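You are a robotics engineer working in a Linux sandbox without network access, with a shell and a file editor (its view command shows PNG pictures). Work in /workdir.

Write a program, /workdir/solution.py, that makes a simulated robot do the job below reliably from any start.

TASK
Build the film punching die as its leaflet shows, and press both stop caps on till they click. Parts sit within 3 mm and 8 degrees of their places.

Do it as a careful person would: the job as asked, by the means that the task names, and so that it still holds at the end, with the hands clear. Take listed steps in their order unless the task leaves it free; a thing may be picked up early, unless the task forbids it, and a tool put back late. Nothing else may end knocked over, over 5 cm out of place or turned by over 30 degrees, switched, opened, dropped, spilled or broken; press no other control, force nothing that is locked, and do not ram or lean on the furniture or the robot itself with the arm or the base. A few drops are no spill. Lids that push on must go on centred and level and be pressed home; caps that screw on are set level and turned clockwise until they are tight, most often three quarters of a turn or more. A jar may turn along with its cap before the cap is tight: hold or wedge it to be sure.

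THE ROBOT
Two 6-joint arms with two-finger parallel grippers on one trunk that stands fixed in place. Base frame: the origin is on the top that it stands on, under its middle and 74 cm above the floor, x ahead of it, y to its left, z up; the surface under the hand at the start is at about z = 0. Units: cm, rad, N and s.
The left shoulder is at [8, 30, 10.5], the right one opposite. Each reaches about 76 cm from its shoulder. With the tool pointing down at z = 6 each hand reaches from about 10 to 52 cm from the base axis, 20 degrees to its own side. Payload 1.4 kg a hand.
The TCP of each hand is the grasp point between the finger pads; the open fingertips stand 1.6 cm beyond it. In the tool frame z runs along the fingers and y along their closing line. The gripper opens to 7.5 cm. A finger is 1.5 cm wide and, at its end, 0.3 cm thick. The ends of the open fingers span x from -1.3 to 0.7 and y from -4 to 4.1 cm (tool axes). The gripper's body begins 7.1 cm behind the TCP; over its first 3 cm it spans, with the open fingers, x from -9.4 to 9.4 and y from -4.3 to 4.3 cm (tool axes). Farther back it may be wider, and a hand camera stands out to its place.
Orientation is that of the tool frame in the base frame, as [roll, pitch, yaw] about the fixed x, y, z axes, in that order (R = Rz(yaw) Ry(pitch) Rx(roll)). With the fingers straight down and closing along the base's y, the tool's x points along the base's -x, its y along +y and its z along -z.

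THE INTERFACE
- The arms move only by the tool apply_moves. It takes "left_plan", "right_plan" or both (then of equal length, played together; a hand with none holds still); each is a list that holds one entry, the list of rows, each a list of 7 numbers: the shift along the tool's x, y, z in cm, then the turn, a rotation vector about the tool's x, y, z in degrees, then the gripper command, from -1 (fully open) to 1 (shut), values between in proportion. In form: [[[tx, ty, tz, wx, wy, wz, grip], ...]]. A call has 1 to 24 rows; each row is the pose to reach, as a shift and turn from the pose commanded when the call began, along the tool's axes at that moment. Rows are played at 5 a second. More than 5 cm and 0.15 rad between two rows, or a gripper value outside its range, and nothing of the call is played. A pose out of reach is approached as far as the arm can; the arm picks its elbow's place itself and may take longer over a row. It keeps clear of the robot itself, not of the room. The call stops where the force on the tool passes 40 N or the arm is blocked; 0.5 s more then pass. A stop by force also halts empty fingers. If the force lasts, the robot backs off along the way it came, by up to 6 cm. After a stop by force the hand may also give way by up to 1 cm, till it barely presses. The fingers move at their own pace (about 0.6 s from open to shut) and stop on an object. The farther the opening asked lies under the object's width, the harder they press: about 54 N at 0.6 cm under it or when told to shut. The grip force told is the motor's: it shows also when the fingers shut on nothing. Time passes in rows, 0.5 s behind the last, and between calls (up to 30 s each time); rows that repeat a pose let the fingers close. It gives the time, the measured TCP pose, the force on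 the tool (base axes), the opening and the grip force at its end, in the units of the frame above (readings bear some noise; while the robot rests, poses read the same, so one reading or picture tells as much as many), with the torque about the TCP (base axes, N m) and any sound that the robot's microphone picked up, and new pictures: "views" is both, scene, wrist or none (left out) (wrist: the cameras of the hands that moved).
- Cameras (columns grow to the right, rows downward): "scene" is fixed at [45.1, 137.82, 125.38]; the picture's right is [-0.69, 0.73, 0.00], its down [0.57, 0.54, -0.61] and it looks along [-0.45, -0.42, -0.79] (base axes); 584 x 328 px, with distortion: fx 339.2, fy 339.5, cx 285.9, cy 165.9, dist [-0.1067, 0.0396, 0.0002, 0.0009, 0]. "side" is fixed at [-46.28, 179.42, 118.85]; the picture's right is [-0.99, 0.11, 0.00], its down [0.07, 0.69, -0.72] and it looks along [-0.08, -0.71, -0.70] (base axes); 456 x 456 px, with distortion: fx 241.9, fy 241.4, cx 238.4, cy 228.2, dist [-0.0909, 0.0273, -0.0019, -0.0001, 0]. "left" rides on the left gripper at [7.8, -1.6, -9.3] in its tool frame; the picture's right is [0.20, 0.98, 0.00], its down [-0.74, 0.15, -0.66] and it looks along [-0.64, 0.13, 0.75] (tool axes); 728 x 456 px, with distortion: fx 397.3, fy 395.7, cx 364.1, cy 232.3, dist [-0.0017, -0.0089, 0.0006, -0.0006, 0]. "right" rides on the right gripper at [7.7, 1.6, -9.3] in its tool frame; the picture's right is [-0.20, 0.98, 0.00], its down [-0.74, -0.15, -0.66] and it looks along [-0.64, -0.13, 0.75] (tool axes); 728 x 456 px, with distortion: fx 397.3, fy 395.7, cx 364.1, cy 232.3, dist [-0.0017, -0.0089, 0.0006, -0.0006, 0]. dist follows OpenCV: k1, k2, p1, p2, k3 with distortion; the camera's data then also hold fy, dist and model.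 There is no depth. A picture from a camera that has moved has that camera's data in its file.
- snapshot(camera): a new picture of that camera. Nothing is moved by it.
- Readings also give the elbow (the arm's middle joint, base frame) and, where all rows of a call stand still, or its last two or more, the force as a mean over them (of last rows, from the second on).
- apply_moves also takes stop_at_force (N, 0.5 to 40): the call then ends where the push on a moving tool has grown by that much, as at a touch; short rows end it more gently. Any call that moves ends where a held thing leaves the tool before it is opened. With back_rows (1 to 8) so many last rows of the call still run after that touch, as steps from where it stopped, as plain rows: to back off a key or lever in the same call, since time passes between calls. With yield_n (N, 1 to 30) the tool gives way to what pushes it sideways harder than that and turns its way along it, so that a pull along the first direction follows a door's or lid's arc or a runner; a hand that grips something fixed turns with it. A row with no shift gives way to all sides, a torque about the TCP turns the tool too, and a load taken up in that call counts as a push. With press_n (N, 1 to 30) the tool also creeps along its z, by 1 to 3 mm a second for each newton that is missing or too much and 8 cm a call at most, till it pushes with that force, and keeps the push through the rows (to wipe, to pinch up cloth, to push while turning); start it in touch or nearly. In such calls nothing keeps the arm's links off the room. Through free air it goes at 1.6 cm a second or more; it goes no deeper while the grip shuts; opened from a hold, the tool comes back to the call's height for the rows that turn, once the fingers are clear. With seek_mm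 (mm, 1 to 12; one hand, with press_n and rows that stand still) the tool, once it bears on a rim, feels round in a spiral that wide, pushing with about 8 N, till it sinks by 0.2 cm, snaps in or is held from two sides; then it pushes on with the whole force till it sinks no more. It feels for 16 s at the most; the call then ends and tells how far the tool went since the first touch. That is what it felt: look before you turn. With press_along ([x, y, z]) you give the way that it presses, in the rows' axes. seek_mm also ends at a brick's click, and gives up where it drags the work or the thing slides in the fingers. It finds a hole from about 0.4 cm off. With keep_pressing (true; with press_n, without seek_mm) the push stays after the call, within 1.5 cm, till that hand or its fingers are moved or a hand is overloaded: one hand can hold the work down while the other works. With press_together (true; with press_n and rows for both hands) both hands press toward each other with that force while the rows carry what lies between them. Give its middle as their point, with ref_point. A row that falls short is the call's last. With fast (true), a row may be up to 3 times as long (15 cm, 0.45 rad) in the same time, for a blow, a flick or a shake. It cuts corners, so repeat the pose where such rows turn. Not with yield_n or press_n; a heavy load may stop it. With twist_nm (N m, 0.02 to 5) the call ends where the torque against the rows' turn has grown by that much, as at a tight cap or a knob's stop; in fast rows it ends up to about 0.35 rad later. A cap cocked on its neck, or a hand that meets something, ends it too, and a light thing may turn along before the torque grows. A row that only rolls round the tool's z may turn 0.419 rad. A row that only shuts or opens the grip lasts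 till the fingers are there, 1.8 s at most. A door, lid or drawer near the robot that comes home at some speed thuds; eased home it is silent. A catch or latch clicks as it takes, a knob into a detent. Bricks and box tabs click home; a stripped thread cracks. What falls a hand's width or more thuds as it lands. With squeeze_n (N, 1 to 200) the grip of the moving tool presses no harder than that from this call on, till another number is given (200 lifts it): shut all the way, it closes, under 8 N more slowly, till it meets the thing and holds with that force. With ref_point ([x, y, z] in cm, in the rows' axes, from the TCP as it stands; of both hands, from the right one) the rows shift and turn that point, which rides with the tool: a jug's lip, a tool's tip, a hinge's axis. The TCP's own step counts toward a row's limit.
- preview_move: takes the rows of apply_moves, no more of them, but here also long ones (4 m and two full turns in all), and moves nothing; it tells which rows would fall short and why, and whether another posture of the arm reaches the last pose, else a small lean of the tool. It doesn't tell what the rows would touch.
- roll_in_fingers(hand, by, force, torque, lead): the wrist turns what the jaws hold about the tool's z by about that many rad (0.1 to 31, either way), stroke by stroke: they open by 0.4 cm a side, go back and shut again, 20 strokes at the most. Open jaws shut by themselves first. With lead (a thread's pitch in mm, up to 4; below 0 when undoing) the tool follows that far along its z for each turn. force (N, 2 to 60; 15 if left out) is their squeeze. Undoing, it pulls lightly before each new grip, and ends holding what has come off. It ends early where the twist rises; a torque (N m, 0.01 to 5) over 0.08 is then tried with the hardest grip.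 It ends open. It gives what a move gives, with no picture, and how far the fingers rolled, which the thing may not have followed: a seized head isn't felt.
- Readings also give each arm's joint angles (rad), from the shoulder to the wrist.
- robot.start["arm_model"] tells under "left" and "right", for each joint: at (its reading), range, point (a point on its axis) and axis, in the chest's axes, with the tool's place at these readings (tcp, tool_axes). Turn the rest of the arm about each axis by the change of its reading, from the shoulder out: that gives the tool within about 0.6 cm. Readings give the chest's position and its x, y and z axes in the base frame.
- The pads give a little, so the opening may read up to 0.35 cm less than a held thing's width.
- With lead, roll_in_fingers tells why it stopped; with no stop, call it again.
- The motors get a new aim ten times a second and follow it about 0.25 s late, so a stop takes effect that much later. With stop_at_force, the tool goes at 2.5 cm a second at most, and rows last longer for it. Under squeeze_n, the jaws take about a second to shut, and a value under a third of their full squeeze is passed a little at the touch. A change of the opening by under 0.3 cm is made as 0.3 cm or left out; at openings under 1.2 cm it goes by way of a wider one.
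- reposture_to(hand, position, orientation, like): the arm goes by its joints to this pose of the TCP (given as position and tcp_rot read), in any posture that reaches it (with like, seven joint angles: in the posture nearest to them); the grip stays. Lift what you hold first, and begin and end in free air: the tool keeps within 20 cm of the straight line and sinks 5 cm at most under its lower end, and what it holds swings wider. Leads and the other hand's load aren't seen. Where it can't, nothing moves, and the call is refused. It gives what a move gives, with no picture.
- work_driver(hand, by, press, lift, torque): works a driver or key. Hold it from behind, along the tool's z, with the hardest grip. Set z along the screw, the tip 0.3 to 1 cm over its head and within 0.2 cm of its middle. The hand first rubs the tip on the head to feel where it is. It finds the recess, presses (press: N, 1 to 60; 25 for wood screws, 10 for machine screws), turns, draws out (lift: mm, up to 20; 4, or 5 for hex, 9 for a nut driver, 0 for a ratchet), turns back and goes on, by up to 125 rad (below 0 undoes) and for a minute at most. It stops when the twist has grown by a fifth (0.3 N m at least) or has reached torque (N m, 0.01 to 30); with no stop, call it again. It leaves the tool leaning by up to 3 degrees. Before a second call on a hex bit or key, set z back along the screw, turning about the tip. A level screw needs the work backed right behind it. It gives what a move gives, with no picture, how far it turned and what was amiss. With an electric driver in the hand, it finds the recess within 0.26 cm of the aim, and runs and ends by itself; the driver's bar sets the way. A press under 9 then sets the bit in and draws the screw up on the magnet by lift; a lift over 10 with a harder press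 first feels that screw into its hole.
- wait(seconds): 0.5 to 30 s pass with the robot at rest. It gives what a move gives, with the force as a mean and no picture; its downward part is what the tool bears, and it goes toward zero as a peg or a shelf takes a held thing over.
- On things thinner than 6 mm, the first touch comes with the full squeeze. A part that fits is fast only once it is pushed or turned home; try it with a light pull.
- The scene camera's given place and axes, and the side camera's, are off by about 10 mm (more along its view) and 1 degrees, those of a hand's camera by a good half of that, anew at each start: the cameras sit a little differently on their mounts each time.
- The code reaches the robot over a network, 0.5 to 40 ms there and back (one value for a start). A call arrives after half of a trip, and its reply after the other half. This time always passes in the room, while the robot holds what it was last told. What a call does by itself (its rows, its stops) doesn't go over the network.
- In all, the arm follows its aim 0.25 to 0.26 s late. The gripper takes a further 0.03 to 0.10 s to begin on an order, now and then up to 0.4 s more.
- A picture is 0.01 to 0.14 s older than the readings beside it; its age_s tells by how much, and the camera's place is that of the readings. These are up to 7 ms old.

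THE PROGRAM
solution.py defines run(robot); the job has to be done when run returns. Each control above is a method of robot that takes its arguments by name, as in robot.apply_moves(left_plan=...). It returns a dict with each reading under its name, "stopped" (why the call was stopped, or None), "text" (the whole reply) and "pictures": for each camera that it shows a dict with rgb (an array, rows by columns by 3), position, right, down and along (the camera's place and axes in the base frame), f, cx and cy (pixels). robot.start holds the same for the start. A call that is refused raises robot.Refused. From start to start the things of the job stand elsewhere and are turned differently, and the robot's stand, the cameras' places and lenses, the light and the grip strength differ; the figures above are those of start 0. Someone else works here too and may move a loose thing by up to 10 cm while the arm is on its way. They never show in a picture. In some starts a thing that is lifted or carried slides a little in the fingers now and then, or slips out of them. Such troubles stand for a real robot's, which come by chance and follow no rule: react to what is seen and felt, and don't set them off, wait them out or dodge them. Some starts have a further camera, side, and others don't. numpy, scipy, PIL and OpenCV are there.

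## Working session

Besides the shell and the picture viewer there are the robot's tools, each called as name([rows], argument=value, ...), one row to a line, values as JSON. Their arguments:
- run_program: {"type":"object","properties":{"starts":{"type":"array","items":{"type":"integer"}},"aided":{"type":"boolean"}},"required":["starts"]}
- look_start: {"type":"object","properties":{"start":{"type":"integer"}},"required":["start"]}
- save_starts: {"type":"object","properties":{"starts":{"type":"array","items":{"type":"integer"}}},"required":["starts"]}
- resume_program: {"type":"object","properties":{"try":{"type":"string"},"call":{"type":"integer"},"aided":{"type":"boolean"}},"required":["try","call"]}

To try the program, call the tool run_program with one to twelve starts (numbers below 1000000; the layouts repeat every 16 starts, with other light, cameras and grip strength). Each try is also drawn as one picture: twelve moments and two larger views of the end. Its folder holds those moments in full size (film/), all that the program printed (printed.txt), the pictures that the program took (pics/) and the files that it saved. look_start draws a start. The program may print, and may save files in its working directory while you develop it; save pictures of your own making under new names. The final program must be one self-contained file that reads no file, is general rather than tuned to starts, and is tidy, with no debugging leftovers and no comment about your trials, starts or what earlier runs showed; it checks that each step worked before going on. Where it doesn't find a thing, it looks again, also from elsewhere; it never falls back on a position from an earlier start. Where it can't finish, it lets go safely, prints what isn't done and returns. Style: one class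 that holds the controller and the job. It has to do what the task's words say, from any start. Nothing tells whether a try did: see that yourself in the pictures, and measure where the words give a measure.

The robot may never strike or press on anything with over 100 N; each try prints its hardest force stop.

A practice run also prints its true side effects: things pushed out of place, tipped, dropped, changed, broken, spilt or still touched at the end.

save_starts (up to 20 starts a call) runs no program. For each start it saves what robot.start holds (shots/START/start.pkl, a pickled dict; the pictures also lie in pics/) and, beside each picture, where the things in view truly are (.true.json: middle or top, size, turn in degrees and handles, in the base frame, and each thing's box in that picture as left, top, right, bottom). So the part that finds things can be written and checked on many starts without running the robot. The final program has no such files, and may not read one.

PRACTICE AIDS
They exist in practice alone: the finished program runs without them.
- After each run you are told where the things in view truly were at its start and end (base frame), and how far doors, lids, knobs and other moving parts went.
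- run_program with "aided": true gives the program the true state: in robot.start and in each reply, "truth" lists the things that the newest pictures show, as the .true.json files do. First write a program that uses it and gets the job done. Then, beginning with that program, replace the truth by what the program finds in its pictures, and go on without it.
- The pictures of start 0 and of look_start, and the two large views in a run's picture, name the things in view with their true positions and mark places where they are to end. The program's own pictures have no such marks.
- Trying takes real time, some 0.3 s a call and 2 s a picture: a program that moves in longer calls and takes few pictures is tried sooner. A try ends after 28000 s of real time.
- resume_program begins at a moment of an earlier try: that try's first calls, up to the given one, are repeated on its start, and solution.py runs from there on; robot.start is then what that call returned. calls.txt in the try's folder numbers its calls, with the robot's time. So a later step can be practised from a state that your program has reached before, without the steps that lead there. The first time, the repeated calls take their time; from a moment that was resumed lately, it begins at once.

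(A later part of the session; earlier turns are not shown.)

```bash
cd /workdir; cat src/c_vision.py
```

```text
# ---------------------------------------------------------------- fitting edges

PEAKS = 4


def new_view(picture):
    """A picture without its lens distortion."""
    lens = np.array([(picture["f"], 0, picture["cx"]), (0, picture.get("fy", picture["f"]), picture["cy"]), (0, 0, 1)])
    maps = cv2.initUndistortRectifyMap(lens, np.array(picture.get("dist", np.zeros(5)), float), None, lens, picture["rgb"].shape[1::-1], cv2.CV_32FC1)
    axes = Rotation.from_matrix(np.array([picture["right"], picture["down"], picture["along"]]).T).as_matrix()
    return Bag(rgb=cv2.remap(picture["rgb"].astype(np.float32), *maps, cv2.INTER_CUBIC, borderMode=cv2.BORDER_REPLICATE), lens=lens,
               given=frame(axes, picture["position"]))


def project(view, camera, points):
    """Pixels of points, and whether they are in the picture."""
    local = (points - camera[:3, 3]) @ camera[:3, :3] @ view.lens.T
    pixels = local[..., :2] / np.maximum(local[..., 2:], 1e-3)
    return pixels, (local[..., 2] > 1) & (pixels > 4).all(-1) & (pixels < np.array(view.rgb.shape[1::-1]) - 5).all(-1)


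def sample(image, pixels, how=cv2.INTER_LINEAR):
    return cv2.remap(image, pixels.astype(np.float32), None, how, borderMode=cv2.BORDER_REPLICATE)


def in_sight(view, camera, points, blockers, owners=()):
    """Which points a camera sees past the blockers and past the shapes that the points belong to."""
    seen = project(view, camera, points)[1]
    for shapes, margin in ((blockers, 0.06), (owners, -0.02)):
        for shape, pose in shapes:
            seen[seen] = ~hidden(shape, pose, camera[:3, 3], points[seen], margin)
    return seen


def edge_profiles(view, camera, movers, blockers, origin, reach):
    """For each edge sample in sight: how a twist about origin shifts it across its edge, and the
    places and strengths of the picture's clearest edges along that line."""
    points, ways = [], []
    for shape, pose in movers:
        local = edge_samples(shape, carry(inv(pose), camera[:3, 3]))
        points.append(carry(pose, local[0]))
        ways.append(local[1] @ pose[:3, :3].T)
    points, ways = np.vstack(points), np.vstack(ways)
    seen = in_sight(view, camera, points, blockers, movers)
    points, ways = points[seen], ways[seen]
    steps = np.arange(-2 * reach - 4, 2 * reach + 5) * 0.5
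    if not len(points):
        return np.zeros((0, 6)), np.zeros((0, PEAKS)), np.zeros((0, PEAKS))
    pixels = project(view, camera, points)[0]
    slopes = np.stack([(project(view, camera, points + 0.01 * axis)[0] - pixels) / 0.01 for axis in np.eye(3)], -1)
    along = unit((slopes @ ways[:, :, None])[..., 0])
    across = np.c_[-along[:, 1], along[:, 0]]
    pull = (across[:, None] @ slopes)[:, 0]
    jacobian = np.c_[pull @ origin[:3, :3], np.cross(points - origin[:3, 3], pull) @ origin[:3, :3]]
    colour = sum(sample(view.rgb, (pixels + k * along)[:, None] + steps[:, None] * across[:, None], cv2.INTER_CUBIC) for k in (-1, 0, 1)) / 3
    slope = norm(colour[:, 4:] - colour[:, :-4] + colour[:, 3:-1] - colour[:, 1:-3]) / 3
    before, here, after = slope[:, :-2], slope[:, 1:-1], slope[:, 2:]
    contrast = here / (0.02 * norm(colour[:, 3:-3]) + 2.5)
    strength = np.where((here >= before) & (here > after), np.clip(np.log(contrast + 1e-3) / 2 + 0.25, 0, 1), 0)
    place = steps[3:-3] + 0.25 * np.clip((before - after) / np.minimum(before - 2 * here + after, -1e-6), -1, 1)
    best = np.argsort(-strength, 1)[:, :PEAKS]
    return jacobian, np.take_along_axis(place, best, 1), np.take_along_axis(strength, best, 1)


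def fit(sights, origin, spread, seed=0):
    """Moves shapes together till their edges lie on those of the pictures.

    sights are (view, camera pose, movers, blockers), the last two lists of (shape, pose); spread is how far
    the movers may be off (six standard deviations about origin). Gives the move, the twist x that it
    is, its information matrix, the count of edge samples and the share of them that found an edge.
    """
    random = np.random.default_rng(seed)
    prior = np.diag(1 / np.square(spread))
    x = np.zeros(6)

    def measure(reach):
        move = origin @ untwist(x) @ inv(origin)
        rows = [edge_profiles(view, camera, [(shape, move @ pose) for shape, pose in movers], blockers, move @ origin, reach)
                for view, camera, movers, blockers in sights]
        return [np.vstack(part) for part in zip(*rows)]

    def settle(starts, widths):
        """Runs all starts downhill at once on the edges found, and gives the best."""
        pairs = (jacobian[:, :, None] * jacobian[:, None]).reshape(-1, 36)
        for width in widths:
            miss = place - (starts @ jacobian.T)[..., None]
            match = strength * np.exp(-0.5 * np.square(miss / width))
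            weight = match / (match.sum(-1, keepdims=True) + 0.15) / max(0.5, width) ** 2
            info = (weight.sum(-1) @ pairs).reshape(-1, 6, 6)
            slope = (weight * miss).sum(-1) @ jacobian - (x + starts) @ prior
            starts = starts + np.linalg.solve(info + prior, slope[..., None])[..., 0]
        match = np.sqrt(strength) * np.exp(-0.5 * np.square((place - (starts @ jacobian.T)[..., None]) / 0.7))
        best = (match.max(-1).sum(-1) - 0.5 * np.square((x + starts) / spread).sum(-1)).argmax()
        return starts[best], info[best], np.minimum(1.4 * match[best].max(-1), 1).mean()

    failed = Bag(move=np.eye(4), x=np.zeros(6), info=np.zeros((6, 6)), count=0, share=0.0)
    jacobian = measure(2)[0]
    if len(jacobian) < 12:
        return failed
    scale = np.clip(np.sqrt(np.mean(np.square(jacobian * spread).sum(1))), 1, 25)
    for scale in (scale, max(1, scale / 3), 0):
        jacobian, place, strength = measure(int(2.5 * scale) + 4)
        if len(jacobian) < 12:
            return failed
        starts = np.zeros((60 if scale else 1, 6))
        if scale:
            cover = np.linalg.inv(prior + jacobian.T @ jacobian / (len(jacobian) * (1.5 * scale) ** 2))
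            starts[1:] = random.standard_normal((len(starts) - 1, 6)) @ np.linalg.cholesky(cover).T
        step, info, share = settle(starts, np.geomspace(max(1.0, 0.45 * scale), 0.7, 7))
        x = x + step
    return Bag(move=origin @ untwist(x) @ inv(origin), x=x, info=info, count=len(place), share=share)


# ---------------------------------------------------------------- finding things by their colour

COLOURS = ("bench", "pale", "dark", "yellow", "red", "other")


def bench_colour(views):
    logs = np.log(np.concatenate([cv2.blur(view.rgb, (3, 3))[:200:4, ::4].reshape(-1, 3) for view in views]).clip(0) + 8)
    blue = (logs[:, 2] - logs[:, 0] > 0.25) & (logs[:, 2] - logs[:, 1] > 0.05)
    return np.median(logs[blue] if blue.any() else logs, 0)


def colour_labels(view, bench, blockers):
    """For each pixel 1 + its index in COLOURS, or 0 where the blockers (in the camera's frame) hide it."""
    logs = np.log(np.maximum(cv2.GaussianBlur(view.rgb, (0, 0), 0.8), 0) + 8) - bench.astype(np.float32)
    red, green, blue = np.moveaxis(logs, -1, 0)
    warm, light = red - blue, logs.mean(-1)
    plain = (np.abs(warm) < 0.1) & (np.abs(light) < 0.6)
    light -= np.median(light[plain]) if plain.mean() > 0.05 else 0
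    labels = np.select([red - green > 0.9, (warm > 1.1) & (green - blue > 0.55), (light < -1.1) | (light < -0.33) & (warm > 0.12),
                        (warm > 0.25) & (red - green > 0.08), (warm < 0.25) & (green - blue < 0.14)], [5, 4, 3, 2, 1], 6).astype(np.uint8)
    rows, columns = np.mgrid[0:labels.shape[0]:4, 0:labels.shape[1]:4] + 1.5
    rays = 13 * np.c_[columns.ravel(), rows.ravel(), np.ones(rows.size)] @ np.linalg.inv(view.lens).T
    mask = np.any([hidden(shape, pose, np.zeros(3), 1.3 * rays) for shape, pose in blockers], 0).reshape(rows.shape).astype(np.uint8)
    labels[cv2.resize(cv2.dilate(mask, None), labels.shape[::-1], interpolation=cv2.INTER_NEAREST) > 0] = 0
    return labels


def new_grid(low, high, cell):
    return Bag(low=np.array(low, float), cell=cell, size=tuple(int(n) for n in np.subtract(high, low) / cell))


def from_above(view, camera, image, grid, z):
    """An image of a view laid onto a grid at height z (rows along y, columns along x)."""
    back = inv(camera)
    plane = np.array([(grid.cell, 0, grid.low[0]), (0, grid.cell, grid.low[1]), (0, 0, z), (0, 0, 1)])
    warp = view.lens @ back[:3] @ plane
    out = cv2.warpPerspective(image, warp, grid.size, flags=cv2.INTER_LINEAR | cv2.WARP_INVERSE_MAP)
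    depth = warp[2, 0] * np.arange(grid.size[0]) + warp[2, 1] * np.arange(grid.size[1])[:, None] + warp[2, 2]
    out[(depth < 1) | (depth > 60)] = 0
    return out


def colour_map(sights, colour, grid, z):
    """From 1, where all views that see a cell show this colour, to -1; 0 where none sees it."""
    total = np.zeros(grid.size[::-1] + (2,), np.float32)
    for view, camera in sights:
        votes = np.stack([view.labels == COLOURS.index(colour) + 1, view.labels > 0], -1).astype(np.float32)
        total += from_above(view, camera, votes, grid, z)
    return (2 * total[..., 0] - total[..., 1]) / np.maximum(total[..., 1], 1)


def find_outline(chart, grid, outline, turns, most=4, least=0.9):
    """Where an outline covers a patch of a colour map and no more: (score up to 2, x, y, yaw), best first."""
    radius = norm(outline).max()
    half = int((radius + 1) / grid.cell) + 1
    rim = cv2.getStructuringElement(cv2.MORPH_ELLIPSE, (2 * max(2, int(0.5 / grid.cell)) + 1,) * 2)
    span = np.pi / 2 if turns == 4 else np.pi
    yaws = np.linspace(0, span, int(span * min(radius / 0.2, 10)), endpoint=False) if turns else [0.0]
    best, angle = np.full(chart.shape, -2, np.float32), np.zeros(chart.shape)
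    for yaw in yaws:
        inside = np.zeros((2 * half + 1,) * 2, np.uint8)
        corners = outline @ flat(0, 0, yaw)[:2, :2].T / grid.cell
        corners -= 0.4 * unit(corners)
        cv2.fillConvexPoly(inside, np.rint((corners + half) * 16).astype(np.int32), 1, shift=4)
        ring = cv2.dilate(inside, rim) - inside
        score = cv2.filter2D(chart, -1, inside / inside.sum() - ring / ring.sum(), borderType=cv2.BORDER_CONSTANT)
        angle[score > best] = yaw
        best = np.maximum(best, score)
    found = []
    while len(found) < most and best.max() > least:
        row, column = np.unravel_index(best.argmax(), best.shape)
        found.append((best[row, column], *(grid.low + grid.cell * np.array([column, row])), angle[row, column]))
        cv2.circle(best, (int(column), int(row)), int(0.8 * radius / grid.cell) + 2, -2, -1)
    return found
```

```bash
cd /workdir; cat src/d_arm.py src/d_grasps.py
```

```text
# ---------------------------------------------------------------- arm model

JOINTS = [0, 1, 3, 4, 5, 6]
# An arm's errors: each joint's offset, its sag for each N m, and a twist of the hand on its flange.
USUAL_ERRORS = np.r_[np.zeros(6), np.array([0, 0.15, 0.15, 0.8, 0.8, 0]) * DEG, np.zeros(6)]
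ERROR_SPREAD = np.r_[np.full(6, 2.5 * DEG), np.array([0.01, 0.15, 0.15, 0.5, 0.5, 0.01]) * DEG, np.full(3, 0.3), np.full(3, 0.3 * DEG)]
JOINT_PLAY = np.array([0.1, 0.1, 0.1, 0.15, 0.15, 0.15]) * DEG


def new_arm(start, hand):
    model, chest = start["arm_model"][hand], np.array(start["chest position"])
    axes = unit(np.array(model["axis"])[JOINTS])
    low, high = np.array(model["range"])[JOINTS].T
    tool = frame(Rotation.from_matrix(np.array(model["tool_axes"]).T).as_matrix(), np.array(model["tcp"]) + chest)
    return Bag(zero=np.array(model["at"])[JOINTS], low=low, high=high, axes=axes, points=np.array(model["point"])[JOINTS] + chest,
               crosses=np.cross(np.eye(3), axes[:, None]), tool=tool, errors=USUAL_ERRORS.copy())


def forward(arm, joints):
    """Tool pose, joint axes and points on them, for one set of joint angles or for many."""
    joints = np.asarray(joints, float)
    turn = np.broadcast_to(np.eye(3), joints.shape[:-1] + (3, 3))
    place, axes, points = np.zeros(joints.shape[:-1] + (3,)), [], []
    for k in range(6):
        axes.append(turn @ arm.axes[k])
        points.append(turn @ arm.points[k] + place)
        angle = (joints[..., k] - arm.zero[k])[..., None, None]
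        turn = turn @ (np.eye(3) + np.sin(angle) * arm.crosses[k] + (1 - np.cos(angle)) * arm.crosses[k] @ arm.crosses[k])
        place = points[-1] - turn @ arm.points[k]
    pose = np.zeros(joints.shape[:-1] + (4, 4))
    pose[..., :3, :3], pose[..., :3, 3], pose[..., 3, 3] = turn, place, 1
    return pose @ arm.tool, np.stack(axes, -2), np.stack(points, -2)


def inverse(arm, goal, joints=None, low=None, high=None):
    """Joint angles for one tool pose or for many, and how far each stays off (cm)."""
    low, high = (arm.low, arm.high) if low is None else (low, high)
    if joints is None:
        heading = np.arctan2(goal[..., 1, 3] - arm.points[0, 1], goal[..., 0, 3] - arm.points[0, 0])
        roll = (heading - np.arctan2(goal[..., 1, 1], goal[..., 0, 1]) + np.pi / 2 + np.pi) % (2 * np.pi) - np.pi
        joints = np.zeros(heading.shape + (6,)) + (0, 0.5, 1.6, 1.0, 1.57, 0)
        joints[..., 0], joints[..., 5] = heading * arm.axes[0, 2], np.clip(-roll * np.sign(arm.axes[5, 2]), -2, 2)
    joints = np.zeros(goal.shape[:-2] + (6,)) + joints
    for _ in range(25):
        pose, axes, points = forward(arm, joints)
        turn = turn_of(goal[..., :3, :3] @ np.swapaxes(pose[..., :3, :3], -1, -2))
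        miss = np.concatenate([goal[..., :3, 3] - pose[..., :3, 3], 20 * turn], -1)
        if norm(miss).max() < 1e-3:
            break
        slopes = np.concatenate([np.cross(axes, pose[..., None, :3, 3] - points), 20 * axes], -1)
        step = np.linalg.solve(slopes @ np.swapaxes(slopes, -1, -2) + np.eye(6), slopes @ miss[..., None])[..., 0]
        joints = np.clip(joints + step / np.maximum(1, np.abs(step).max(-1, keepdims=True) / 0.4), low, high)
    return joints, norm(miss)


def gravity(arm, joints):
    """About the torques (N m) that the arm's own weight puts on its joints."""
    pose, axes, points = forward(arm, joints)
    middles = (points[..., 1:5, :] + points[..., 2:, :]) / 2
    centres = np.concatenate([middles, (pose @ (-3.0, 0, -10, 1))[..., None, :3]], -2)
    weights = np.triu(np.ones((6, 6)))[:, 1:] * (14.7, 9.8, 4.4, 3.9, 7.8)
    levers = weights @ centres - weights.sum(1)[:, None] * points
    return (np.cross(levers, -UP) * axes).sum(-1) / 100


def true_tool(arm, joints, errors=None, torques=None):
    """Where the tool is when the joints read so."""
    errors = arm.errors if errors is None else errors
    torques = gravity(arm, joints) if torques is None else torques
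    return forward(arm, joints + errors[:6] + errors[6:12] * torques)[0] @ untwist(errors[12:])


def joints_for(arm, goal, joints=None):
    """What the joints must read for the tool to be at one pose or many, and how far it stays off."""
    bias = arm.errors[:6] + arm.errors[6:12] * gravity(arm, arm.zero if joints is None else joints)
    goal = goal @ inv(untwist(arm.errors[12:]))
    true, miss = inverse(arm, goal, None if joints is None else joints + bias, arm.low + bias - 0.02, arm.high + bias + 0.02)
    joints = true - arm.errors[:6] - arm.errors[6:12] * gravity(arm, true - bias)
    return joints, miss + 30 * np.maximum(0, np.maximum(arm.low - joints, joints - arm.high).max(-1))


def play_about(arm, joints, origin):
    """Covariance of the twist about origin that the joints' play causes."""
    _, axes, points = forward(arm, joints)
    effect = np.c_[np.cross(axes, origin[:3, 3] - points) @ origin[:3, :3], axes @ origin[:3, :3]] * JOINT_PLAY[:, None]
    return effect.T @ effect + np.diag(np.square([0.02] * 3 + [0.03 * DEG] * 3))


def new_sighting(arm, view, camera, mark, pose, info):
    """A mark's pose as one picture shows it, with its weights."""
    cover = np.linalg.inv(info + np.diag(1 / np.square([3, 3, 3, 0.3, 0.3, 0.3]))) + play_about(arm, view.joints, pose)
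    return Bag(hand=view.hand, joints=view.joints, torques=gravity(arm, view.joints), mark=mark, seen=inv(camera) @ pose,
               weights=np.linalg.inv(np.linalg.cholesky(cover)), miss=0.0)


def calibrate(arms, sightings):
    """Fits the arms' errors and the places of the marks (things that lie flat) to all sightings."""
    marks = list({id(s.mark): s.mark for s in sightings}.values())
    index = {id(mark): k for k, mark in enumerate(marks)}
    size = len(USUAL_ERRORS)
    groups = []
    for k, hand in enumerate(HANDS):
        own = [s for s in sightings if s.hand == hand]
        if own:
            groups.append(Bag(arm=arms[hand], own=own, span=slice(k * size, (k + 1) * size), marks=[index[id(s.mark)] for s in own],
                              **{name: np.array([getattr(s, name) for s in own]) for name in ("joints", "torques", "seen", "weights")}))

    def misses(x):
        poses = np.array([flat(*place) for place in x[2 * size:].reshape(-1, 3)])
        seen = [true_tool(g.arm, g.joints, x[g.span], g.torques) @ g.arm.mount @ g.seen for g in groups]
        return np.vstack([(g.weights @ twist(inv(pose) @ poses[g.marks])[..., None])[..., 0] for g, pose in zip(groups, seen)])

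    x = np.concatenate([arms[hand].errors for hand in HANDS] + [(*mark.pose[:2, 3], yaw_of(mark.pose)) for mark in marks])
    usual = np.r_[USUAL_ERRORS, USUAL_ERRORS, x[2 * size:]]
    prior = np.diag(1 / np.square(np.r_[ERROR_SPREAD, ERROR_SPREAD, np.full(3 * len(marks), 30.0)]))
    for _ in range(12):
        miss = misses(x)
        slopes = np.stack([(misses(x + 1e-5 * way) - miss).ravel() / 1e-5 for way in np.eye(len(x))], 1)
        scale = max(4.0, 1.5 * np.median(norm(miss)))
        weight = np.repeat(1 / (1 + np.square(norm(miss) / scale)), 6)
        normal = slopes.T @ (slopes * weight[:, None]) + prior
        step = np.linalg.solve(normal, prior @ (usual - x) - slopes.T @ (weight * miss.ravel()))
        x = x + step
        if step @ normal @ step < 0.5:
            break
    for sighting, miss in zip([s for g in groups for s in g.own], norm(misses(x))):
        sighting.miss = miss
    for g in groups:
        g.arm.errors = x[g.span]
    for mark, place in zip(marks, x[2 * size:].reshape(-1, 3)):
        mark.pose = flat(*place)


# ---------------------------------------------------------------- grasps and seats

DOWN = frame((0, np.pi, 0))
OVER_PARTS = 4.7
PITCHES = (0.0, 0.17, -0.17, 0.35, -0.35, 0.55, -0.55)


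def grasps_of(name, height, squeeze, push):
    """All ways to take a standing part from above, with the fingertips at a height over its foot."""
    kind = KINDS[name]
    size = np.ptp(kind.outline, axis=0)
    long = size[0] > 7
    yaws = np.arange(0, 360, 180 if long else 90 if kind.turns else 15) * DEG
    ways = np.array([(yaw, pitch, slide) for yaw in yaws for pitch in PITCHES for slide in ((0, -2.5, 2.5) if long else (0,))])
    poses = np.array([flat(0, 0, yaw, height + 0.75 * abs(np.sin(pitch))) @ shift(slide - 0.6 * np.tan(pitch))
                      @ frame((0, -pitch, 0)) @ DOWN @ shift(z=-TOUCH) for yaw, pitch, slide in ways])
    apart = (ways[:, None, 0] - ways[:, 0]) * kind.turns / (2 * np.pi)
    alike = (np.abs(ways[:, None, 1:] - ways[:, 1:]).max(-1) < 1e-6) & (np.abs(apart - np.rint(apart)) < 1e-6)
    return Bag(poses=poses, widths=np.where(np.abs(np.sin(ways[:, 0])) > 0.9, *size), costs=3 * np.abs(ways[:, 1]) + 0.4 * np.abs(ways[:, 2]),
               alike=alike, height=height, squeeze=squeeze, push=push)


# For each part: the height of the fingertips over its foot, the squeeze, and the push that takes it home.
GRASPS = {name: grasps_of(name, *how) for name, *how in (
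    ("dowel", RACK_TOP + 0.25, 200, 20), ("die plate", 0.15, 200, 12), ("guide plate", 0.15, 200, 12),
    ("pilot punch", SHANK + 0.35, 200, 12), ("square punch", SHANK + 0.35, 200, 12), ("window punch", SHANK + 0.35, 200, 12),
    ("spring", 1.8, 20, 10), ("top plate", 0.15, 200, 10), ("cap", 0.3, 40, 20))}
PLATE_SEAT = flat(0, 0, -np.pi / 2)
# The leaflet's steps: the part, its seat in the base's frame, and how far over the seat it meets its guide.
STEPS = (
    ("dowel", flat(0, DOWEL_Y, 0, 0.8), 1.4),
    ("dowel", flat(0, -DOWEL_Y, 0, 0.8), 1.4),
    ("die plate", PLATE_SEAT @ shift(z=BASE_TOP), 2.6),
    ("guide plate", PLATE_SEAT @ shift(z=BASE_TOP + 1.0), 1.6),
    ("pilot punch", PLATE_SEAT @ shift(*PILOT_AT, 4.0 - SHANK), SHANK),
    ("square punch", PLATE_SEAT @ shift(*SQUARE_AT, 4.0 - SHANK), SHANK),
    ("window punch", PLATE_SEAT @ shift(*WINDOW_AT, 4.0 - SHANK), SHANK),
    ("spring", flat(0, PILLAR_Y, 0, BASE_TOP), PILLAR_TOP - BASE_TOP),
    ("spring", flat(0, -PILLAR_Y, 0, BASE_TOP), PILLAR_TOP - BASE_TOP),
    ("top plate", PLATE_SEAT @ shift(z=6.0), PILLAR_TOP - 6.0),
    ("cap", flat(0, PILLAR_Y, 0, 7.3), PILLAR_TOP - 7.3),
    ("cap", flat(0, -PILLAR_Y, 0, 7.3), PILLAR_TOP - 7.3),
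)
```

```bash
cd /workdir; cat src/e_control.py
```

```text
# ---------------------------------------------------------------- the controller and the job

HOME = np.array([0.0, -0.3, 1.62, 1.44, 1.57, 0.0])
TRAVEL = np.array([-0.1, 1.7, 1.44, 1.57])
# Views from above: the side that the camera looks to, and the arm's heading (inward is positive).
SWEEP = ((1, -0.2), (1, 0.4), (1, 0.85), (-1, 1.15), (-1, 0.6), (-1, 0.0))
OUTER_SWEEP = ((-1, -0.6), (-1, -1.2), (1, -1.5), (1, -0.85))
MARKS = ("base", "rack", "die plate", "guide plate", "top plate")
LOOSE = ("top plate", "guide plate", "die plate", "window punch", "spring", "spring", "cap", "cap", "square punch", "pilot punch")
TIGHT = ("dowel", "cap")
GOOD_FIT, FAIR_FIT = 0.75, 0.55
ATTEMPTS, SEARCHES, TAPS = 8, 3, 12
REGRASP_COST = 4.0
MOST_FORCE = 39


def overhead(side, heading):
    return HOME + (heading, 0, 0, 0, -0.43 * side, 1.9 * side)


def grip_for(opening):
    return float(np.clip(1 - opening / 3.75, -1, 1))


def caught(off):
    """About how likely a guide's lead-in is to catch a part that comes down so far off its middle."""
    return np.exp(-0.5 * np.square(norm(off[..., :2]) / 0.1))


def nearest_alike(name, pose, to):
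    """Of the poses in which a thing looks the same, the one turned most like another."""
    turned = yaw_of(inv(pose) @ to)
    step = 2 * np.pi / KINDS[name].turns if KINDS[name].turns else 1e-9
    return pose @ flat(0, 0, np.rint(turned / step) * step)


class Setback(Exception):
    """Something went amiss that a new attempt may mend."""


class DieBuilder:
    def __init__(self, robot):
        self.robot = robot
        self.arms = {hand: new_arm(robot.start, hand) for hand in HANDS}
        self.things, self.sightings, self.clicked, self.base = [], [], False, None
        self.random, self.whim = np.random.default_rng(0), 0.0
        self.read(robot.start)
        for hand, arm in self.arms.items():
            arm.hand, arm.aim, arm.grip, arm.held, arm.bench, arm.stations = hand, arm.joints, -1.0, None, None, []
            arm.view = new_view(robot.start["pictures"][hand])
            arm.mount = inv(forward(arm, arm.joints)[0]) @ arm.view.given

    # ------------------------------------------------------------ moving

    def read(self, reply):
        self.reply = reply
        for sound in re.findall(r"snap|click|pop", " ".join(re.findall(r"heard.*", reply.get("text", "")))):
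            self.clicked = sound != "pop"
        for hand, arm in self.arms.items():
            if hand + "_position" in reply:
                pose = frame(Rotation.from_euler("xyz", reply[hand + "_tcp_rot"]).as_matrix(), reply[hand + "_position"])
                arm.joints = inverse(arm, pose, np.array(reply[hand + "_joint angles"])[JOINTS], arm.low - 0.1, arm.high + 0.1)[0]
                arm.opening, arm.force = reply[hand + "_gripper_width"], np.array(reply[hand + "_ft_force"])

    @staticmethod
    def rows(arm, start, path):
        steps = twist(inv(forward(arm, start)[0]) @ forward(arm, np.array(path))[0])
        return [[[*map(float, step[:3]), *map(float, step[3:] / DEG), arm.grip] for step in steps]]

    def play(self, arm, path, **options):
        """Plays a list of joint angles, one a row. True if the arm was not stopped on the way."""
        for first in range(0, len(path), 24):
            part = path[first:first + 24]
            self.read(self.robot.apply_moves(**{arm.hand + "_plan": self.rows(arm, arm.aim, part)}, views="none", **options))
            stopped = self.reply["stopped"] or "out of reach" in self.reply["text"]
            arm.aim = arm.joints if stopped else part[-1]
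            if arm.held and arm.opening < arm.width - 0.4:
                thing, arm.held = arm.held, None
                thing.state, thing.pose = "lost", self.tool(arm) @ arm.hold
                raise Setback(f"the {thing.name} slipped out of the fingers")
            if stopped:
                return False
        return True

    @staticmethod
    def swing(arm, start, end, pace=1.0):
        """Rows that turn the joints evenly from start to end, easing in and out."""
        poses = forward(arm, np.linspace(start, end, 21))[0]
        steps = twist(inv(poses[:-1]) @ poses[1:])
        count = int(20 * 1.3 * max(norm(steps[:, :3]).max() / 4.8, norm(steps[:, 3:]).max() / 0.145) / pace) + 1
        speed = np.minimum(1, np.minimum(np.arange(count) + 1, count - np.arange(count)) / (1 + min(3, count // 4)))
        return [start + (end - start) * part for part in np.cumsum(speed) / speed.sum()]

    @staticmethod
    def line(arm, start, end, step=1.5):
        """Rows that take the tool straight from start to end."""
        first, last = forward(arm, np.array([start, end]))[0]
        whole = twist(inv(first) @ last)
        parts = np.linspace(0, 1, int(max(norm(whole[:3]) / step, norm(whole[3:]) / 0.08)) + 2)[1:]
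        poses = np.array([first @ untwist(whole * part) for part in parts])
        return list(inverse(arm, poses, start + np.outer(parts, end - start), arm.low - 0.1, arm.high + 0.1)[0])

    def open_to(self, arm, opening, **options):
        arm.grip = grip_for(opening)
        self.play(arm, [arm.aim] * 4, **options)

    def tool(self, arm):
        return true_tool(arm, arm.joints)

    def move(self, arm, tool, step=1.0, **options):
        """Moves straight to a tool pose, allowing for how far the arm now rests from its aim."""
        aim = np.clip(arm.aim + joints_for(arm, tool, arm.joints)[0] - arm.joints, arm.low + 0.005, arm.high - 0.005)
        return self.play(arm, self.line(arm, arm.aim, aim, step) + [aim], **options)

    def settle(self, arm, tool, within=0.08, tries=3):
        """Moves warily to a tool pose and corrects till the readings agree with it."""
        for _ in range(tries):
            self.move(arm, tool, 0.5, stop_at_force=15)
            off = twist(inv(self.tool(arm)) @ tool)
            if norm(off[:3]) < within and norm(off[3:]) < within / 8:
                break

    def press(self, arm, tool, force):
        """Pushes down to a tool pose with a force. The joints' friction may pass for a touch, so it pushes
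        again till the hand gets no further, and somewhat harder while the hand stays short of the pose."""
        most = min(force + 10, MOST_FORCE)
        for _ in range(6):
            before, deep = self.tool(arm)[2, 3], shift(z=-1 - force / 4) @ tool
            if self.move(arm, deep, max(0.2, (before - deep[2, 3]) / 21), stop_at_force=force):
                break
            if before - self.tool(arm)[2, 3] < 0.12:
                if self.tool(arm)[2, 3] < tool[2, 3] + 0.35 or force >= most:
                    break
                force = min(force + 5, most)
        self.relax(arm)

    def relax(self, arm):
        """Takes off the pressure that is left where the aim lies far beyond the hand."""
        if norm(np.subtract(*forward(arm, np.array([arm.aim, arm.joints]))[0][:, :3, 3])) > 1.5:
            self.play(arm, self.line(arm, arm.aim, arm.joints))

    def lift(self, arm, rise):
        """Rises straight up."""
        tool = shift(z=rise) @ self.tool(arm)
        aim = np.clip(joints_for(arm, shift(z=0.4) @ tool, arm.joints)[0], arm.low + 0.005, arm.high - 0.005)
        path = self.line(arm, arm.aim, arm.joints) + self.line(arm, arm.joints, aim, 0.6) + [aim]
        if self.play(arm, path) and self.tool(arm)[2, 3] < tool[2, 3] - 0.2:
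            self.move(arm, tool, 0.6)

    def make_way(self, arm):
        for other in self.arms.values():
            if other is not arm and abs(other.aim[0]) > 0.05:
                self.play(other, self.swing(other, other.aim, HOME))

    def come_down(self, arm, tool, rise):
        """From the travel posture to a rise over a tool pose."""
        self.make_way(arm)
        travel, overhead, _, _ = self.way_down(arm, tool, rise)
        if not (self.play(arm, self.swing(arm, arm.aim, travel) + self.swing(arm, travel, overhead, 0.7) + [overhead])
                and self.move(arm, shift(z=rise) @ tool)):
            raise Setback("the arm was stopped on its way")

    def go_up(self, arm, rise=0.0):
        """Straight up by a rise, and on to the travel posture."""
        if self.tool(arm)[2, 3] > 22:
            return
        travel, overhead, _, _ = self.way_down(arm, self.tool(arm), rise)
        if rise:
            self.lift(arm, rise)
        self.play(arm, self.line(arm, arm.aim, overhead) + self.swing(arm, overhead, travel, 0.7))

    # ------------------------------------------------------------ looking

    def look(self, arm):
        """A picture of the resting hand's camera, with the place that the calibration gives it."""
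        view = new_view(self.robot.snapshot(camera=arm.hand)["pictures"][arm.hand])
        view.hand, view.joints, view.opening, view.labels = arm.hand, arm.joints, arm.opening, None
        view.riders = [(hand_shape(arm.opening + 0.6 * bool(arm.held)), np.eye(4))] + ([(arm.held.kind.shape, arm.hold)] if arm.held else [])
        self.settle_view(view)
        return view

    def settle_view(self, view):
        view.tool = true_tool(self.arms[view.hand], view.joints)
        view.camera = view.tool @ self.arms[view.hand].mount

    def labelled(self, view):
        if view.labels is None:
            arm = self.arms[view.hand]
            view.labels = colour_labels(view, arm.bench, [(shape, inv(arm.mount) @ pose) for shape, pose in view.riders])
        return view, view.camera

    def sight(self, view, movers, without=()):
        """What fit takes: these shapes in a view, with the hand and the other things in front of them."""
        blockers = [(shape, view.tool @ pose) for shape, pose in view.riders]
        blockers += [(t.kind.shape, t.pose) for t in self.things if t.state not in ("held", "lost") and all(t is not other for other in without)
                     and min(norm(t.pose[:2, 3] - pose[:2, 3]) for _, pose in movers) < 22]
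        return view, view.camera, movers, blockers

    def fit_thing(self, view, name, pose, spread, without=()):
        found = fit([self.sight(view, [(KINDS[name].shape, pose)], without)], pose, np.array(spread))
        found.pose = found.move @ pose
        return found

    def named(self, name, state=None):
        return [t for t in self.things if t.name == name and state in (None, t.state)]

    def add_thing(self, name, pose, state="loose"):
        self.things.append(Bag(name=name, kind=KINDS[name], pose=pose, state=state, mark=Bag(pose=pose), on=None, set_down=False))
        return self.things[-1]

    def note_sighting(self, view, thing, found):
        self.sightings.append(new_sighting(self.arms[view.hand], view, view.camera, thing.mark, found.pose, found.info))

    def recalibrate(self):
        """Fits the arms and marks anew; what sits on the base or the rack goes along with it."""
        calibrate(self.arms, self.sightings)
        for thing in self.things:
            if thing.name in MARKS and thing.state in ("fixed", "loose") and thing.mark:
                for rider in self.things:
                    if rider.on is thing:
                        rider.pose = thing.mark.pose @ inv(thing.pose) @ rider.pose
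                thing.pose = thing.mark.pose

    # ------------------------------------------------------------ the survey

    def sweep(self, arm, stations, wink=True):
        """Pictures from above; to wink is to open and shut the fingers in turn."""
        views = []
        for k, station in enumerate(stations):
            self.make_way(arm)
            arm.grip, goal = -1.0 if wink and k % 2 == 0 else 1.0, overhead(*station)
            if self.play(arm, self.swing(arm, arm.aim, goal) + [goal] * 2):
                views.append(self.look(arm))
                arm.stations += [station] * wink
        return views

    def find_mount(self, arm, views):
        """Finds where the camera sits on the hand from the outline of the fingers, open and shut."""
        mount = inv(forward(arm, views[0].joints)[0]) @ views[0].given
        sights = []
        for group in ([v for v in views if v.opening > 5], [v for v in views if v.opening < 5]):
            mean = Bag(lens=group[0].lens, rgb=np.mean([v.rgb for v in group], 0))
            sights.append((mean, mount, [(finger_outline(np.mean([v.opening for v in group])), np.eye(4))], []))
        best = max((fit(sights, mount, np.array([0.7] * 3 + [0.6 * DEG] * 3), seed) for seed in range(3)), key=lambda found: found.share)
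        arm.mount, arm.bench = inv(best.move) @ mount, bench_colour(views)

    def spot_marks(self, views):
        """Seeks the large things in each view by itself, as long as the arms are not calibrated."""
        for view in views:
            self.settle_view(view)
            grid = new_grid((0, view.camera[1, 3] - 36), (54, view.camera[1, 3] + 36), 0.4)
            for name in MARKS:
                kind = KINDS[name]
                chart = colour_map([self.labelled(view)], kind.colour, grid, kind.top)
                fits = [self.fit_thing(view, name, flat(x, y, yaw + flip), (0.5, 0.5, 1.2, 0.06, 0.06, 0.04), self.things)
                        for _, x, y, yaw in find_outline(chart, grid, kind.outline, kind.turns, 2, 1.1) for flip in (0, np.pi)[:3 - kind.turns]]
                found = max(fits, key=lambda f: f.share * (f.count > 90), default=None)
                if found and found.share > GOOD_FIT + 0.03 and found.count > 90:
                    known = self.named(name)
                    pose = nearest_alike(name, found.pose, known[0].pose if known else np.eye(4))
                    thing = known[0] if known else self.add_thing(name, flat(*pose[:2, 3], yaw_of(pose)), "fixed" if name in MARKS[:2] else "loose")
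                    self.note_sighting(view, thing, self.fit_thing(view, name, pose, (0.05, 0.05, 0.1, 0.005, 0.005, 0.005), self.things))

    def measure_marks(self, view, slack=1.0):
        """Notes where a view shows the large things whose places are known."""
        for thing in self.things:
            if thing.name in MARKS and thing.state in ("fixed", "loose") and thing.mark and norm(thing.pose[:2, 3] - view.camera[:2, 3]) < 45:
                found = self.fit_thing(view, thing.name, thing.pose, slack * np.array([0.3, 0.3, 0.3, 0.012, 0.012, 0.012]), [thing])
                if found.share > GOOD_FIT and found.count > 70:
                    self.note_sighting(view, thing, found)

    def bench_beyond(self, arm, station, views):
        """Whether the views show bench under and beyond the place of the hand at a station."""
        place = forward(arm, overhead(*station))[0][:2, 3]
        place = place + 7 * unit(place - arm.points[0, :2])
        return colour_map([self.labelled(v) for v in views], "bench", new_grid(place - 6, place + 6, 0.5), 0).mean() > 0

    def survey(self):
        """Looks over the bench with both hands and calibrates them on what they see."""
        views = []
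        for arm in self.arms.values():
            self.play(arm, self.swing(arm, arm.aim, HOME))
        for arm in self.arms.values():
            own = self.sweep(arm, SWEEP)
            if arm.bench is None:
                self.find_mount(arm, own)
            self.spot_marks(own)
            if any(np.sign(arm.points[0, 1]) * base.pose[1, 3] > 15 for base in self.named("base")):
                for station in OUTER_SWEEP:
                    if not self.bench_beyond(arm, station, own):
                        break
                    own += self.sweep(arm, [station])
                self.spot_marks(own[len(SWEEP):])
            self.play(arm, self.swing(arm, arm.aim, HOME))
            views += own
        if self.sightings:
            self.recalibrate()
            self.sightings = []
            for view in views:
                self.settle_view(view)
                self.measure_marks(view, 1.5)
            self.recalibrate()
        for view in views:
            self.settle_view(view)
        return views

    # ------------------------------------------------------------ finding the parts

    def candidates(self, name, views):
        """Places where the views show such a part standing free on the bench: (merit, pose)."""
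        kind, sights, spotted, out = KINDS[name], [self.labelled(view) for view in views], [], []
        for view, camera in sights:
            grid = new_grid((0, camera[1, 3] - 33), (62, camera[1, 3] + 33), 0.3 if name in MARKS else 0.15)
            chart = colour_map([(view, camera)], kind.colour, grid, kind.top)
            spotted += [Bag(view=view, score=score, pose=flat(*place)) for score, *place in find_outline(chart, grid, kind.outline, kind.turns, 6)]
        while spotted:
            best = max(spotted, key=lambda spot: spot.score)
            near = [norm(spot.pose[:2, 3] - best.pose[:2, 3]) < 1.5 for spot in spotted]
            group, spotted = ([spot for spot, close in zip(spotted, near) if close == side] for side in (True, False))
            top = carry(best.pose, [(0, 0, kind.top)])
            watchers = sum(in_sight(view, camera, top, self.sight(view, [(kind.shape, best.pose)])[3])[0]
                           and abs(top[0, 1] - camera[1, 3]) < 31 for view, camera in sights)
            support = sum(spot.score for spot in group) / max(watchers, len(group))
            grid = new_grid(top[0, :2] - 14, top[0, :2] + 14, 0.4)
            around = carry(best.pose, np.c_[kind.outline + 1.5 * unit(kind.outline), np.zeros(len(kind.outline))])[None, :, :2]
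            if support < 0.6 or sample(colour_map(sights, "bench", grid, 0.5), (around - grid.low) / grid.cell).mean() < -0.3:
                continue
            for flip in (0, np.pi)[:1 + (kind.turns == 1)]:
                like = best.pose @ flat(0, 0, flip)
                starts = [spot.pose @ flat(0, 0, np.pi * (kind.turns == 1 and (inv(like) @ spot.pose)[0, 0] < 0)) for spot in group]
                fits = [self.fit_thing(spot.view, name, start, (0.2, 0.2, 0.3, 0.004, 0.004, 0.08 if kind.turns else 1e-3))
                        for spot, start in zip(group, starts)]
                weights = [1e-6 + found.count * found.share ** 4 for found in fits]
                clearest = fits[np.argmax(weights)].pose
                place = np.average([found.pose[:2, 3] for found in fits], 0, weights)
                share = np.average([found.share for found in fits], weights=[1 + found.count for found in fits])
                out.append((support / 2 + share, flat(*place, yaw_of(clearest))))
        return out
```

```bash
cd /workdir; cat src/f_plan.py
```

```text
    def find_parts(self, views):
        """Adds the loose parts that the views show and that are not known yet."""
        def known(name):
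            return len(self.named(name)) - len(self.named(name, "lost"))

        wanted = [name for name in dict.fromkeys(LOOSE) if known(name) < LOOSE.count(name)]
        offers = [(merit + 0.3 * (name in MARKS), name, pose) for name in wanted for merit, pose in self.candidates(name, views)]
        for merit, name, pose in sorted(offers, key=lambda offer: -offer[0]):
            free = self.clearance(pose[None, :3, 3] + 0.3 * UP, None) > 0.4
            if merit > 1.33 + 0.4 * (name in MARKS) and free and known(name) < LOOSE.count(name):
                self.add_thing(name, pose)

    def map_clutter(self, views):
        """Heights that the things which are not of this job may have: no higher than the lowest
        point through which bench is seen, and no steeper than a leaflet on its stand."""
        grid = new_grid((-10, -90), (80, 90), 0.5)
        sights = [self.labelled(view) for view in views]

        def bench_through(z):
            seen = sum(from_above(view, camera, (view.labels == 1).astype(np.float32), grid, z) for view, camera in sights)
            return cv2.morphologyEx((seen > 0.8).astype(np.uint8), cv2.MORPH_OPEN, np.ones((2, 2)))

        free = bench_through(0)
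        for thing in self.things:
            corners = carry(thing.pose, np.c_[thing.kind.outline + 2.5 * unit(thing.kind.outline), np.zeros(len(thing.kind.outline))])
            cv2.fillConvexPoly(free, np.rint((corners[:, :2] - grid.low) / grid.cell).astype(np.int32), 1)
        free = cv2.morphologyEx(free, cv2.MORPH_CLOSE, np.ones((4, 4)))
        inland = grid.cell * cv2.distanceTransform(1 - free, cv2.DIST_L2, 5)
        grid.heights = np.where(free, -9, np.minimum(1.5 + 2 * inland, 27)).astype(np.float32)
        for z in (9, 7, 5, 3):
            grid.heights[(bench_through(z) > 0) & (grid.heights > z)] = z
        self.clutter = grid

    # ------------------------------------------------------------ planning

    def over_clutter(self, points):
        cells = np.clip(np.rint((points[..., :2] - self.clutter.low) / self.clutter.cell).astype(int), 0, np.array(self.clutter.size) - 1)
        return points[..., 2] - self.clutter.heights[cells[..., 1], cells[..., 0]]

    def clearance(self, points, without):
        """The least gap between each set of points and the known things."""
        gaps, middle = np.full(points.shape[:-1], 3.0), points.reshape(-1, 3).mean(0)
        for thing in self.things:
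            if thing is not without and thing.state not in ("held", "lost") and norm(thing.pose[:2, 3] - middle[:2]) < 28:
                low = points[..., 2] < carry(thing.pose, thing.kind.shape.corners)[:, 2].max() + 0.75
                gaps[low] = np.minimum(gaps[low], gap_to(thing.kind.shape, thing.pose, points[low]))
        return gaps.min(-1)

    def rate(self, arm, thing, pose, rise, slack, spot):
        """For each grasp of a part at a pose, the joint angles and a cost: low where the arm is at ease there and
        a rise higher, the fingers have room to open by the slack, and the camera sees the spot."""
        grasps = GRASPS[thing.name]
        tools = pose @ grasps.poses
        joints, miss = joints_for(arm, np.array([tools, shift(z=rise) @ tools]))
        margin = np.minimum(joints - arm.low, arm.high - joints).min((0, 2))
        reach = norm(tools[:, :2, 3] - arm.points[0, :2])
        costs = np.where((miss.max(0) < 0.05) & (margin > 0.04), grasps.costs + 0.1 / np.maximum(margin, 0.04) + np.square(reach / 35), np.inf)
        chosen = np.flatnonzero(costs < np.inf)
        if len(chosen):
            hands = {width: hand_points(min(width + 2 * slack, 7.5)) for width in set(grasps.widths)}
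            points = np.array([carry(tools[k], hands[grasps.widths[k]]) for k in chosen])
            gap = self.clearance(points, thing)
            costs[chosen] += np.where(gap > 0.12, 0.6 / np.maximum(gap, 0.12), np.inf) + 0.7 * np.maximum(0, 2 - self.over_clutter(points).min(-1))
            tall = [t for t in self.things if t is not thing and t.state in ("fixed", "seated") and norm(t.pose[:2, 3] - spot[:2]) < 16]
            ring = spot + np.c_[circle(0, 0, 0.5, 6), np.full(6, 0.1)]
            for k in chosen[costs[chosen] < np.inf] if tall else ():
                eye = (tools[k] @ arm.mount)[:3, 3] + UP * rise / 2
                costs[k] += 2 * np.any([hidden(t.kind.shape, t.pose, eye, ring) for t in tall], 0).mean()
        costs += self.whim * self.random.random(len(costs))
        return Bag(arm=arm, tools=tools, costs=costs, rise=rise, tried=set(), spot=None)

    def rate_pick(self, arm, thing, pose):
        """The fingers first feel for what the part stands on, so they need room down there."""
        floor = RACK_TOP if thing.on else 0.0
        lowest = shift(z=floor + 0.15 - GRASPS[thing.name].height) @ pose
        return self.rate(arm, thing, lowest, OVER_PARTS - floor, 0.7, pose[:3, 3] + UP * 0.7 * thing.kind.top)

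    def rate_place(self, arm, thing, pose, rise):
        return self.rate(arm, thing, pose, rise + 0.8, 0.35, pose[:3, 3] + UP * (rise if thing.name not in MARKS else 9))

    def rate_spot(self, arm, thing, spot, more=0.0):
        rated = self.rate_place(arm, thing, spot, OVER_PARTS - 0.8)
        rated.costs, rated.spot = rated.costs + more, spot
        return rated

    @staticmethod
    def way_down(arm, tool, rise):
        """Joint angles from the travel posture down to a tool pose: travel, overhead, a rise over it, there."""
        there = joints_for(arm, tool)[0]
        near = joints_for(arm, shift(z=rise) @ tool, there)[0]
        axis = np.cross(UP, unit(tool[:3, 3] - arm.points[0]))
        place = np.r_[tool[:2, 3], max(15.0, tool[2, 3] + rise + 1.5)]
        joints, miss = joints_for(arm, np.array([frame(frame(-lean * unit(axis))[:3, :3] @ tool[:3, :3], place) for lean in np.arange(0, 0.9, 0.05)]), near)
        overhead = joints[np.argmin(np.maximum(miss, 0.05) + 30 * np.maximum(0, np.maximum(arm.low - joints, joints - arm.high).max(-1) + 0.03))]
        travel = np.r_[min(overhead[0], 1.05), TRAVEL, np.clip(overhead[5], -1.9, 1.9)]
        return [travel, np.clip(overhead, arm.low + 0.03, arm.high - 0.03), near, there]

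    def passable(self, rated, k):
        """Whether the arm gets to a grasp, and a little round it, without meeting itself."""
        if k not in rated.tried:
            arm, tool = rated.arm, rated.tools[k]
            stops = [arm.aim] + self.way_down(arm, tool, rated.rise)
            path = [joints for a, b, count in zip(stops, stops[1:], (7, 7, 3, 2)) for joints in np.linspace(a, b, count + 1)[1:]]
            path += list(joints_for(arm, np.array([shift(x, y, -0.1) @ tool for x, y in circle(0, 0, 0.5, 4)]), stops[-1])[0])
            if "short" in self.robot.preview_move(**{arm.hand + "_plan": self.rows(arm, arm.aim, path)})["text"]:
                rated.costs[k] = np.inf
            rated.tried.add(k)
        return rated.costs[k] < np.inf

    def best_pair(self, thing, pairs, limit=np.inf, checked=True):
        """Of rated picks and places, the cheapest two that one grasp joins."""
        while pairs:
            totals = np.array([np.where(GRASPS[thing.name].alike, pick.costs[:, None] + place.costs, np.inf) for pick, place in pairs])
            which, i, j = np.unravel_index(totals.argmin(), totals.shape)
            pick, place = pairs[which]
            if not totals.min() < limit:
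                break
            if not checked or self.passable(pick, i) and self.passable(place, j):
                return Bag(arm=pick.arm, cost=totals.min(), grasp=i, pick=pick, place=place, regrasp=j)
        return None

    def free_spots(self, thing, count=6):
        """Poses in which a part can be set down on the bench, with room round it."""
        base = self.base.pose
        rim = np.array([(x, y, 0.3) for x, y in thing.kind.outline + 1.0 * unit(thing.kind.outline)])
        rim = np.vstack([np.linspace(a, b, 1 + int(norm(b - a)), endpoint=False) for a, b in zip(rim, np.roll(rim, 1, 0))] + [[(0, 0, 0.3)]])
        yaws = np.arange(0, 2 * np.pi / thing.kind.turns, np.pi / 6) if thing.kind.turns else [0.0]
        offers = []
        for x in np.arange(14, 47, 2.0):
            for y in base[1, 3] + np.arange(-36, 31, 2.0):
                poses = np.array([flat(x, y, yaw) for yaw in yaws])
                points = np.array([carry(pose, rim) for pose in poses])
                gaps = np.where(self.over_clutter(points).min(-1) > 0, self.clearance(points, thing), -1)
                hands = {min(self.arms.values(), key=lambda arm: norm(arm.points[0, :2] - pose[:2, 3])).hand for pose in (base, thing.pose)}
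                strain = max(abs(norm(self.arms[hand].points[0, :2] - (x, y)) - 28) for hand in hands)
                if gaps.max() > 0.5:
                    offers.append((strain / 6 - gaps.mean(), poses[gaps > 0.5]))
        spots = []
        for _, poses in sorted(offers, key=lambda offer: offer[0]):
            if len(spots) < count and all(norm(poses[0, :2, 3] - other[0, :2, 3]) > 5 for other in spots):
                spots.append(poses)
        return [pose for poses in spots for pose in poses]

    def plan(self, thing, seat, rise):
        """How to bring a part to its seat, or where no grasp does that well, to a spot on the bench from which one does."""
        arms = list(self.arms.values())
        picks, places = [self.rate_pick(arm, thing, thing.pose) for arm in arms], [self.rate_place(arm, thing, seat, rise) for arm in arms]
        direct = self.best_pair(thing, list(zip(picks, places)))
        ideal = min(pick.costs.min() for pick in picks) + min(place.costs.min() for place in places)
        if direct and (direct.cost < ideal + REGRASP_COST or thing.set_down or thing.on):
            return direct
        detours = []
        for spot in self.free_spots(thing):
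            onward = self.best_pair(thing, [(self.rate_pick(arm, thing, spot), place) for arm, place in zip(arms, places)], checked=False)
            detours += [(pick, self.rate_spot(pick.arm, thing, spot, onward.cost)) for pick in picks if onward and pick.costs.min() < np.inf]
        return self.best_pair(thing, detours, direct.cost + REGRASP_COST / 2 if direct else np.inf) or direct
```

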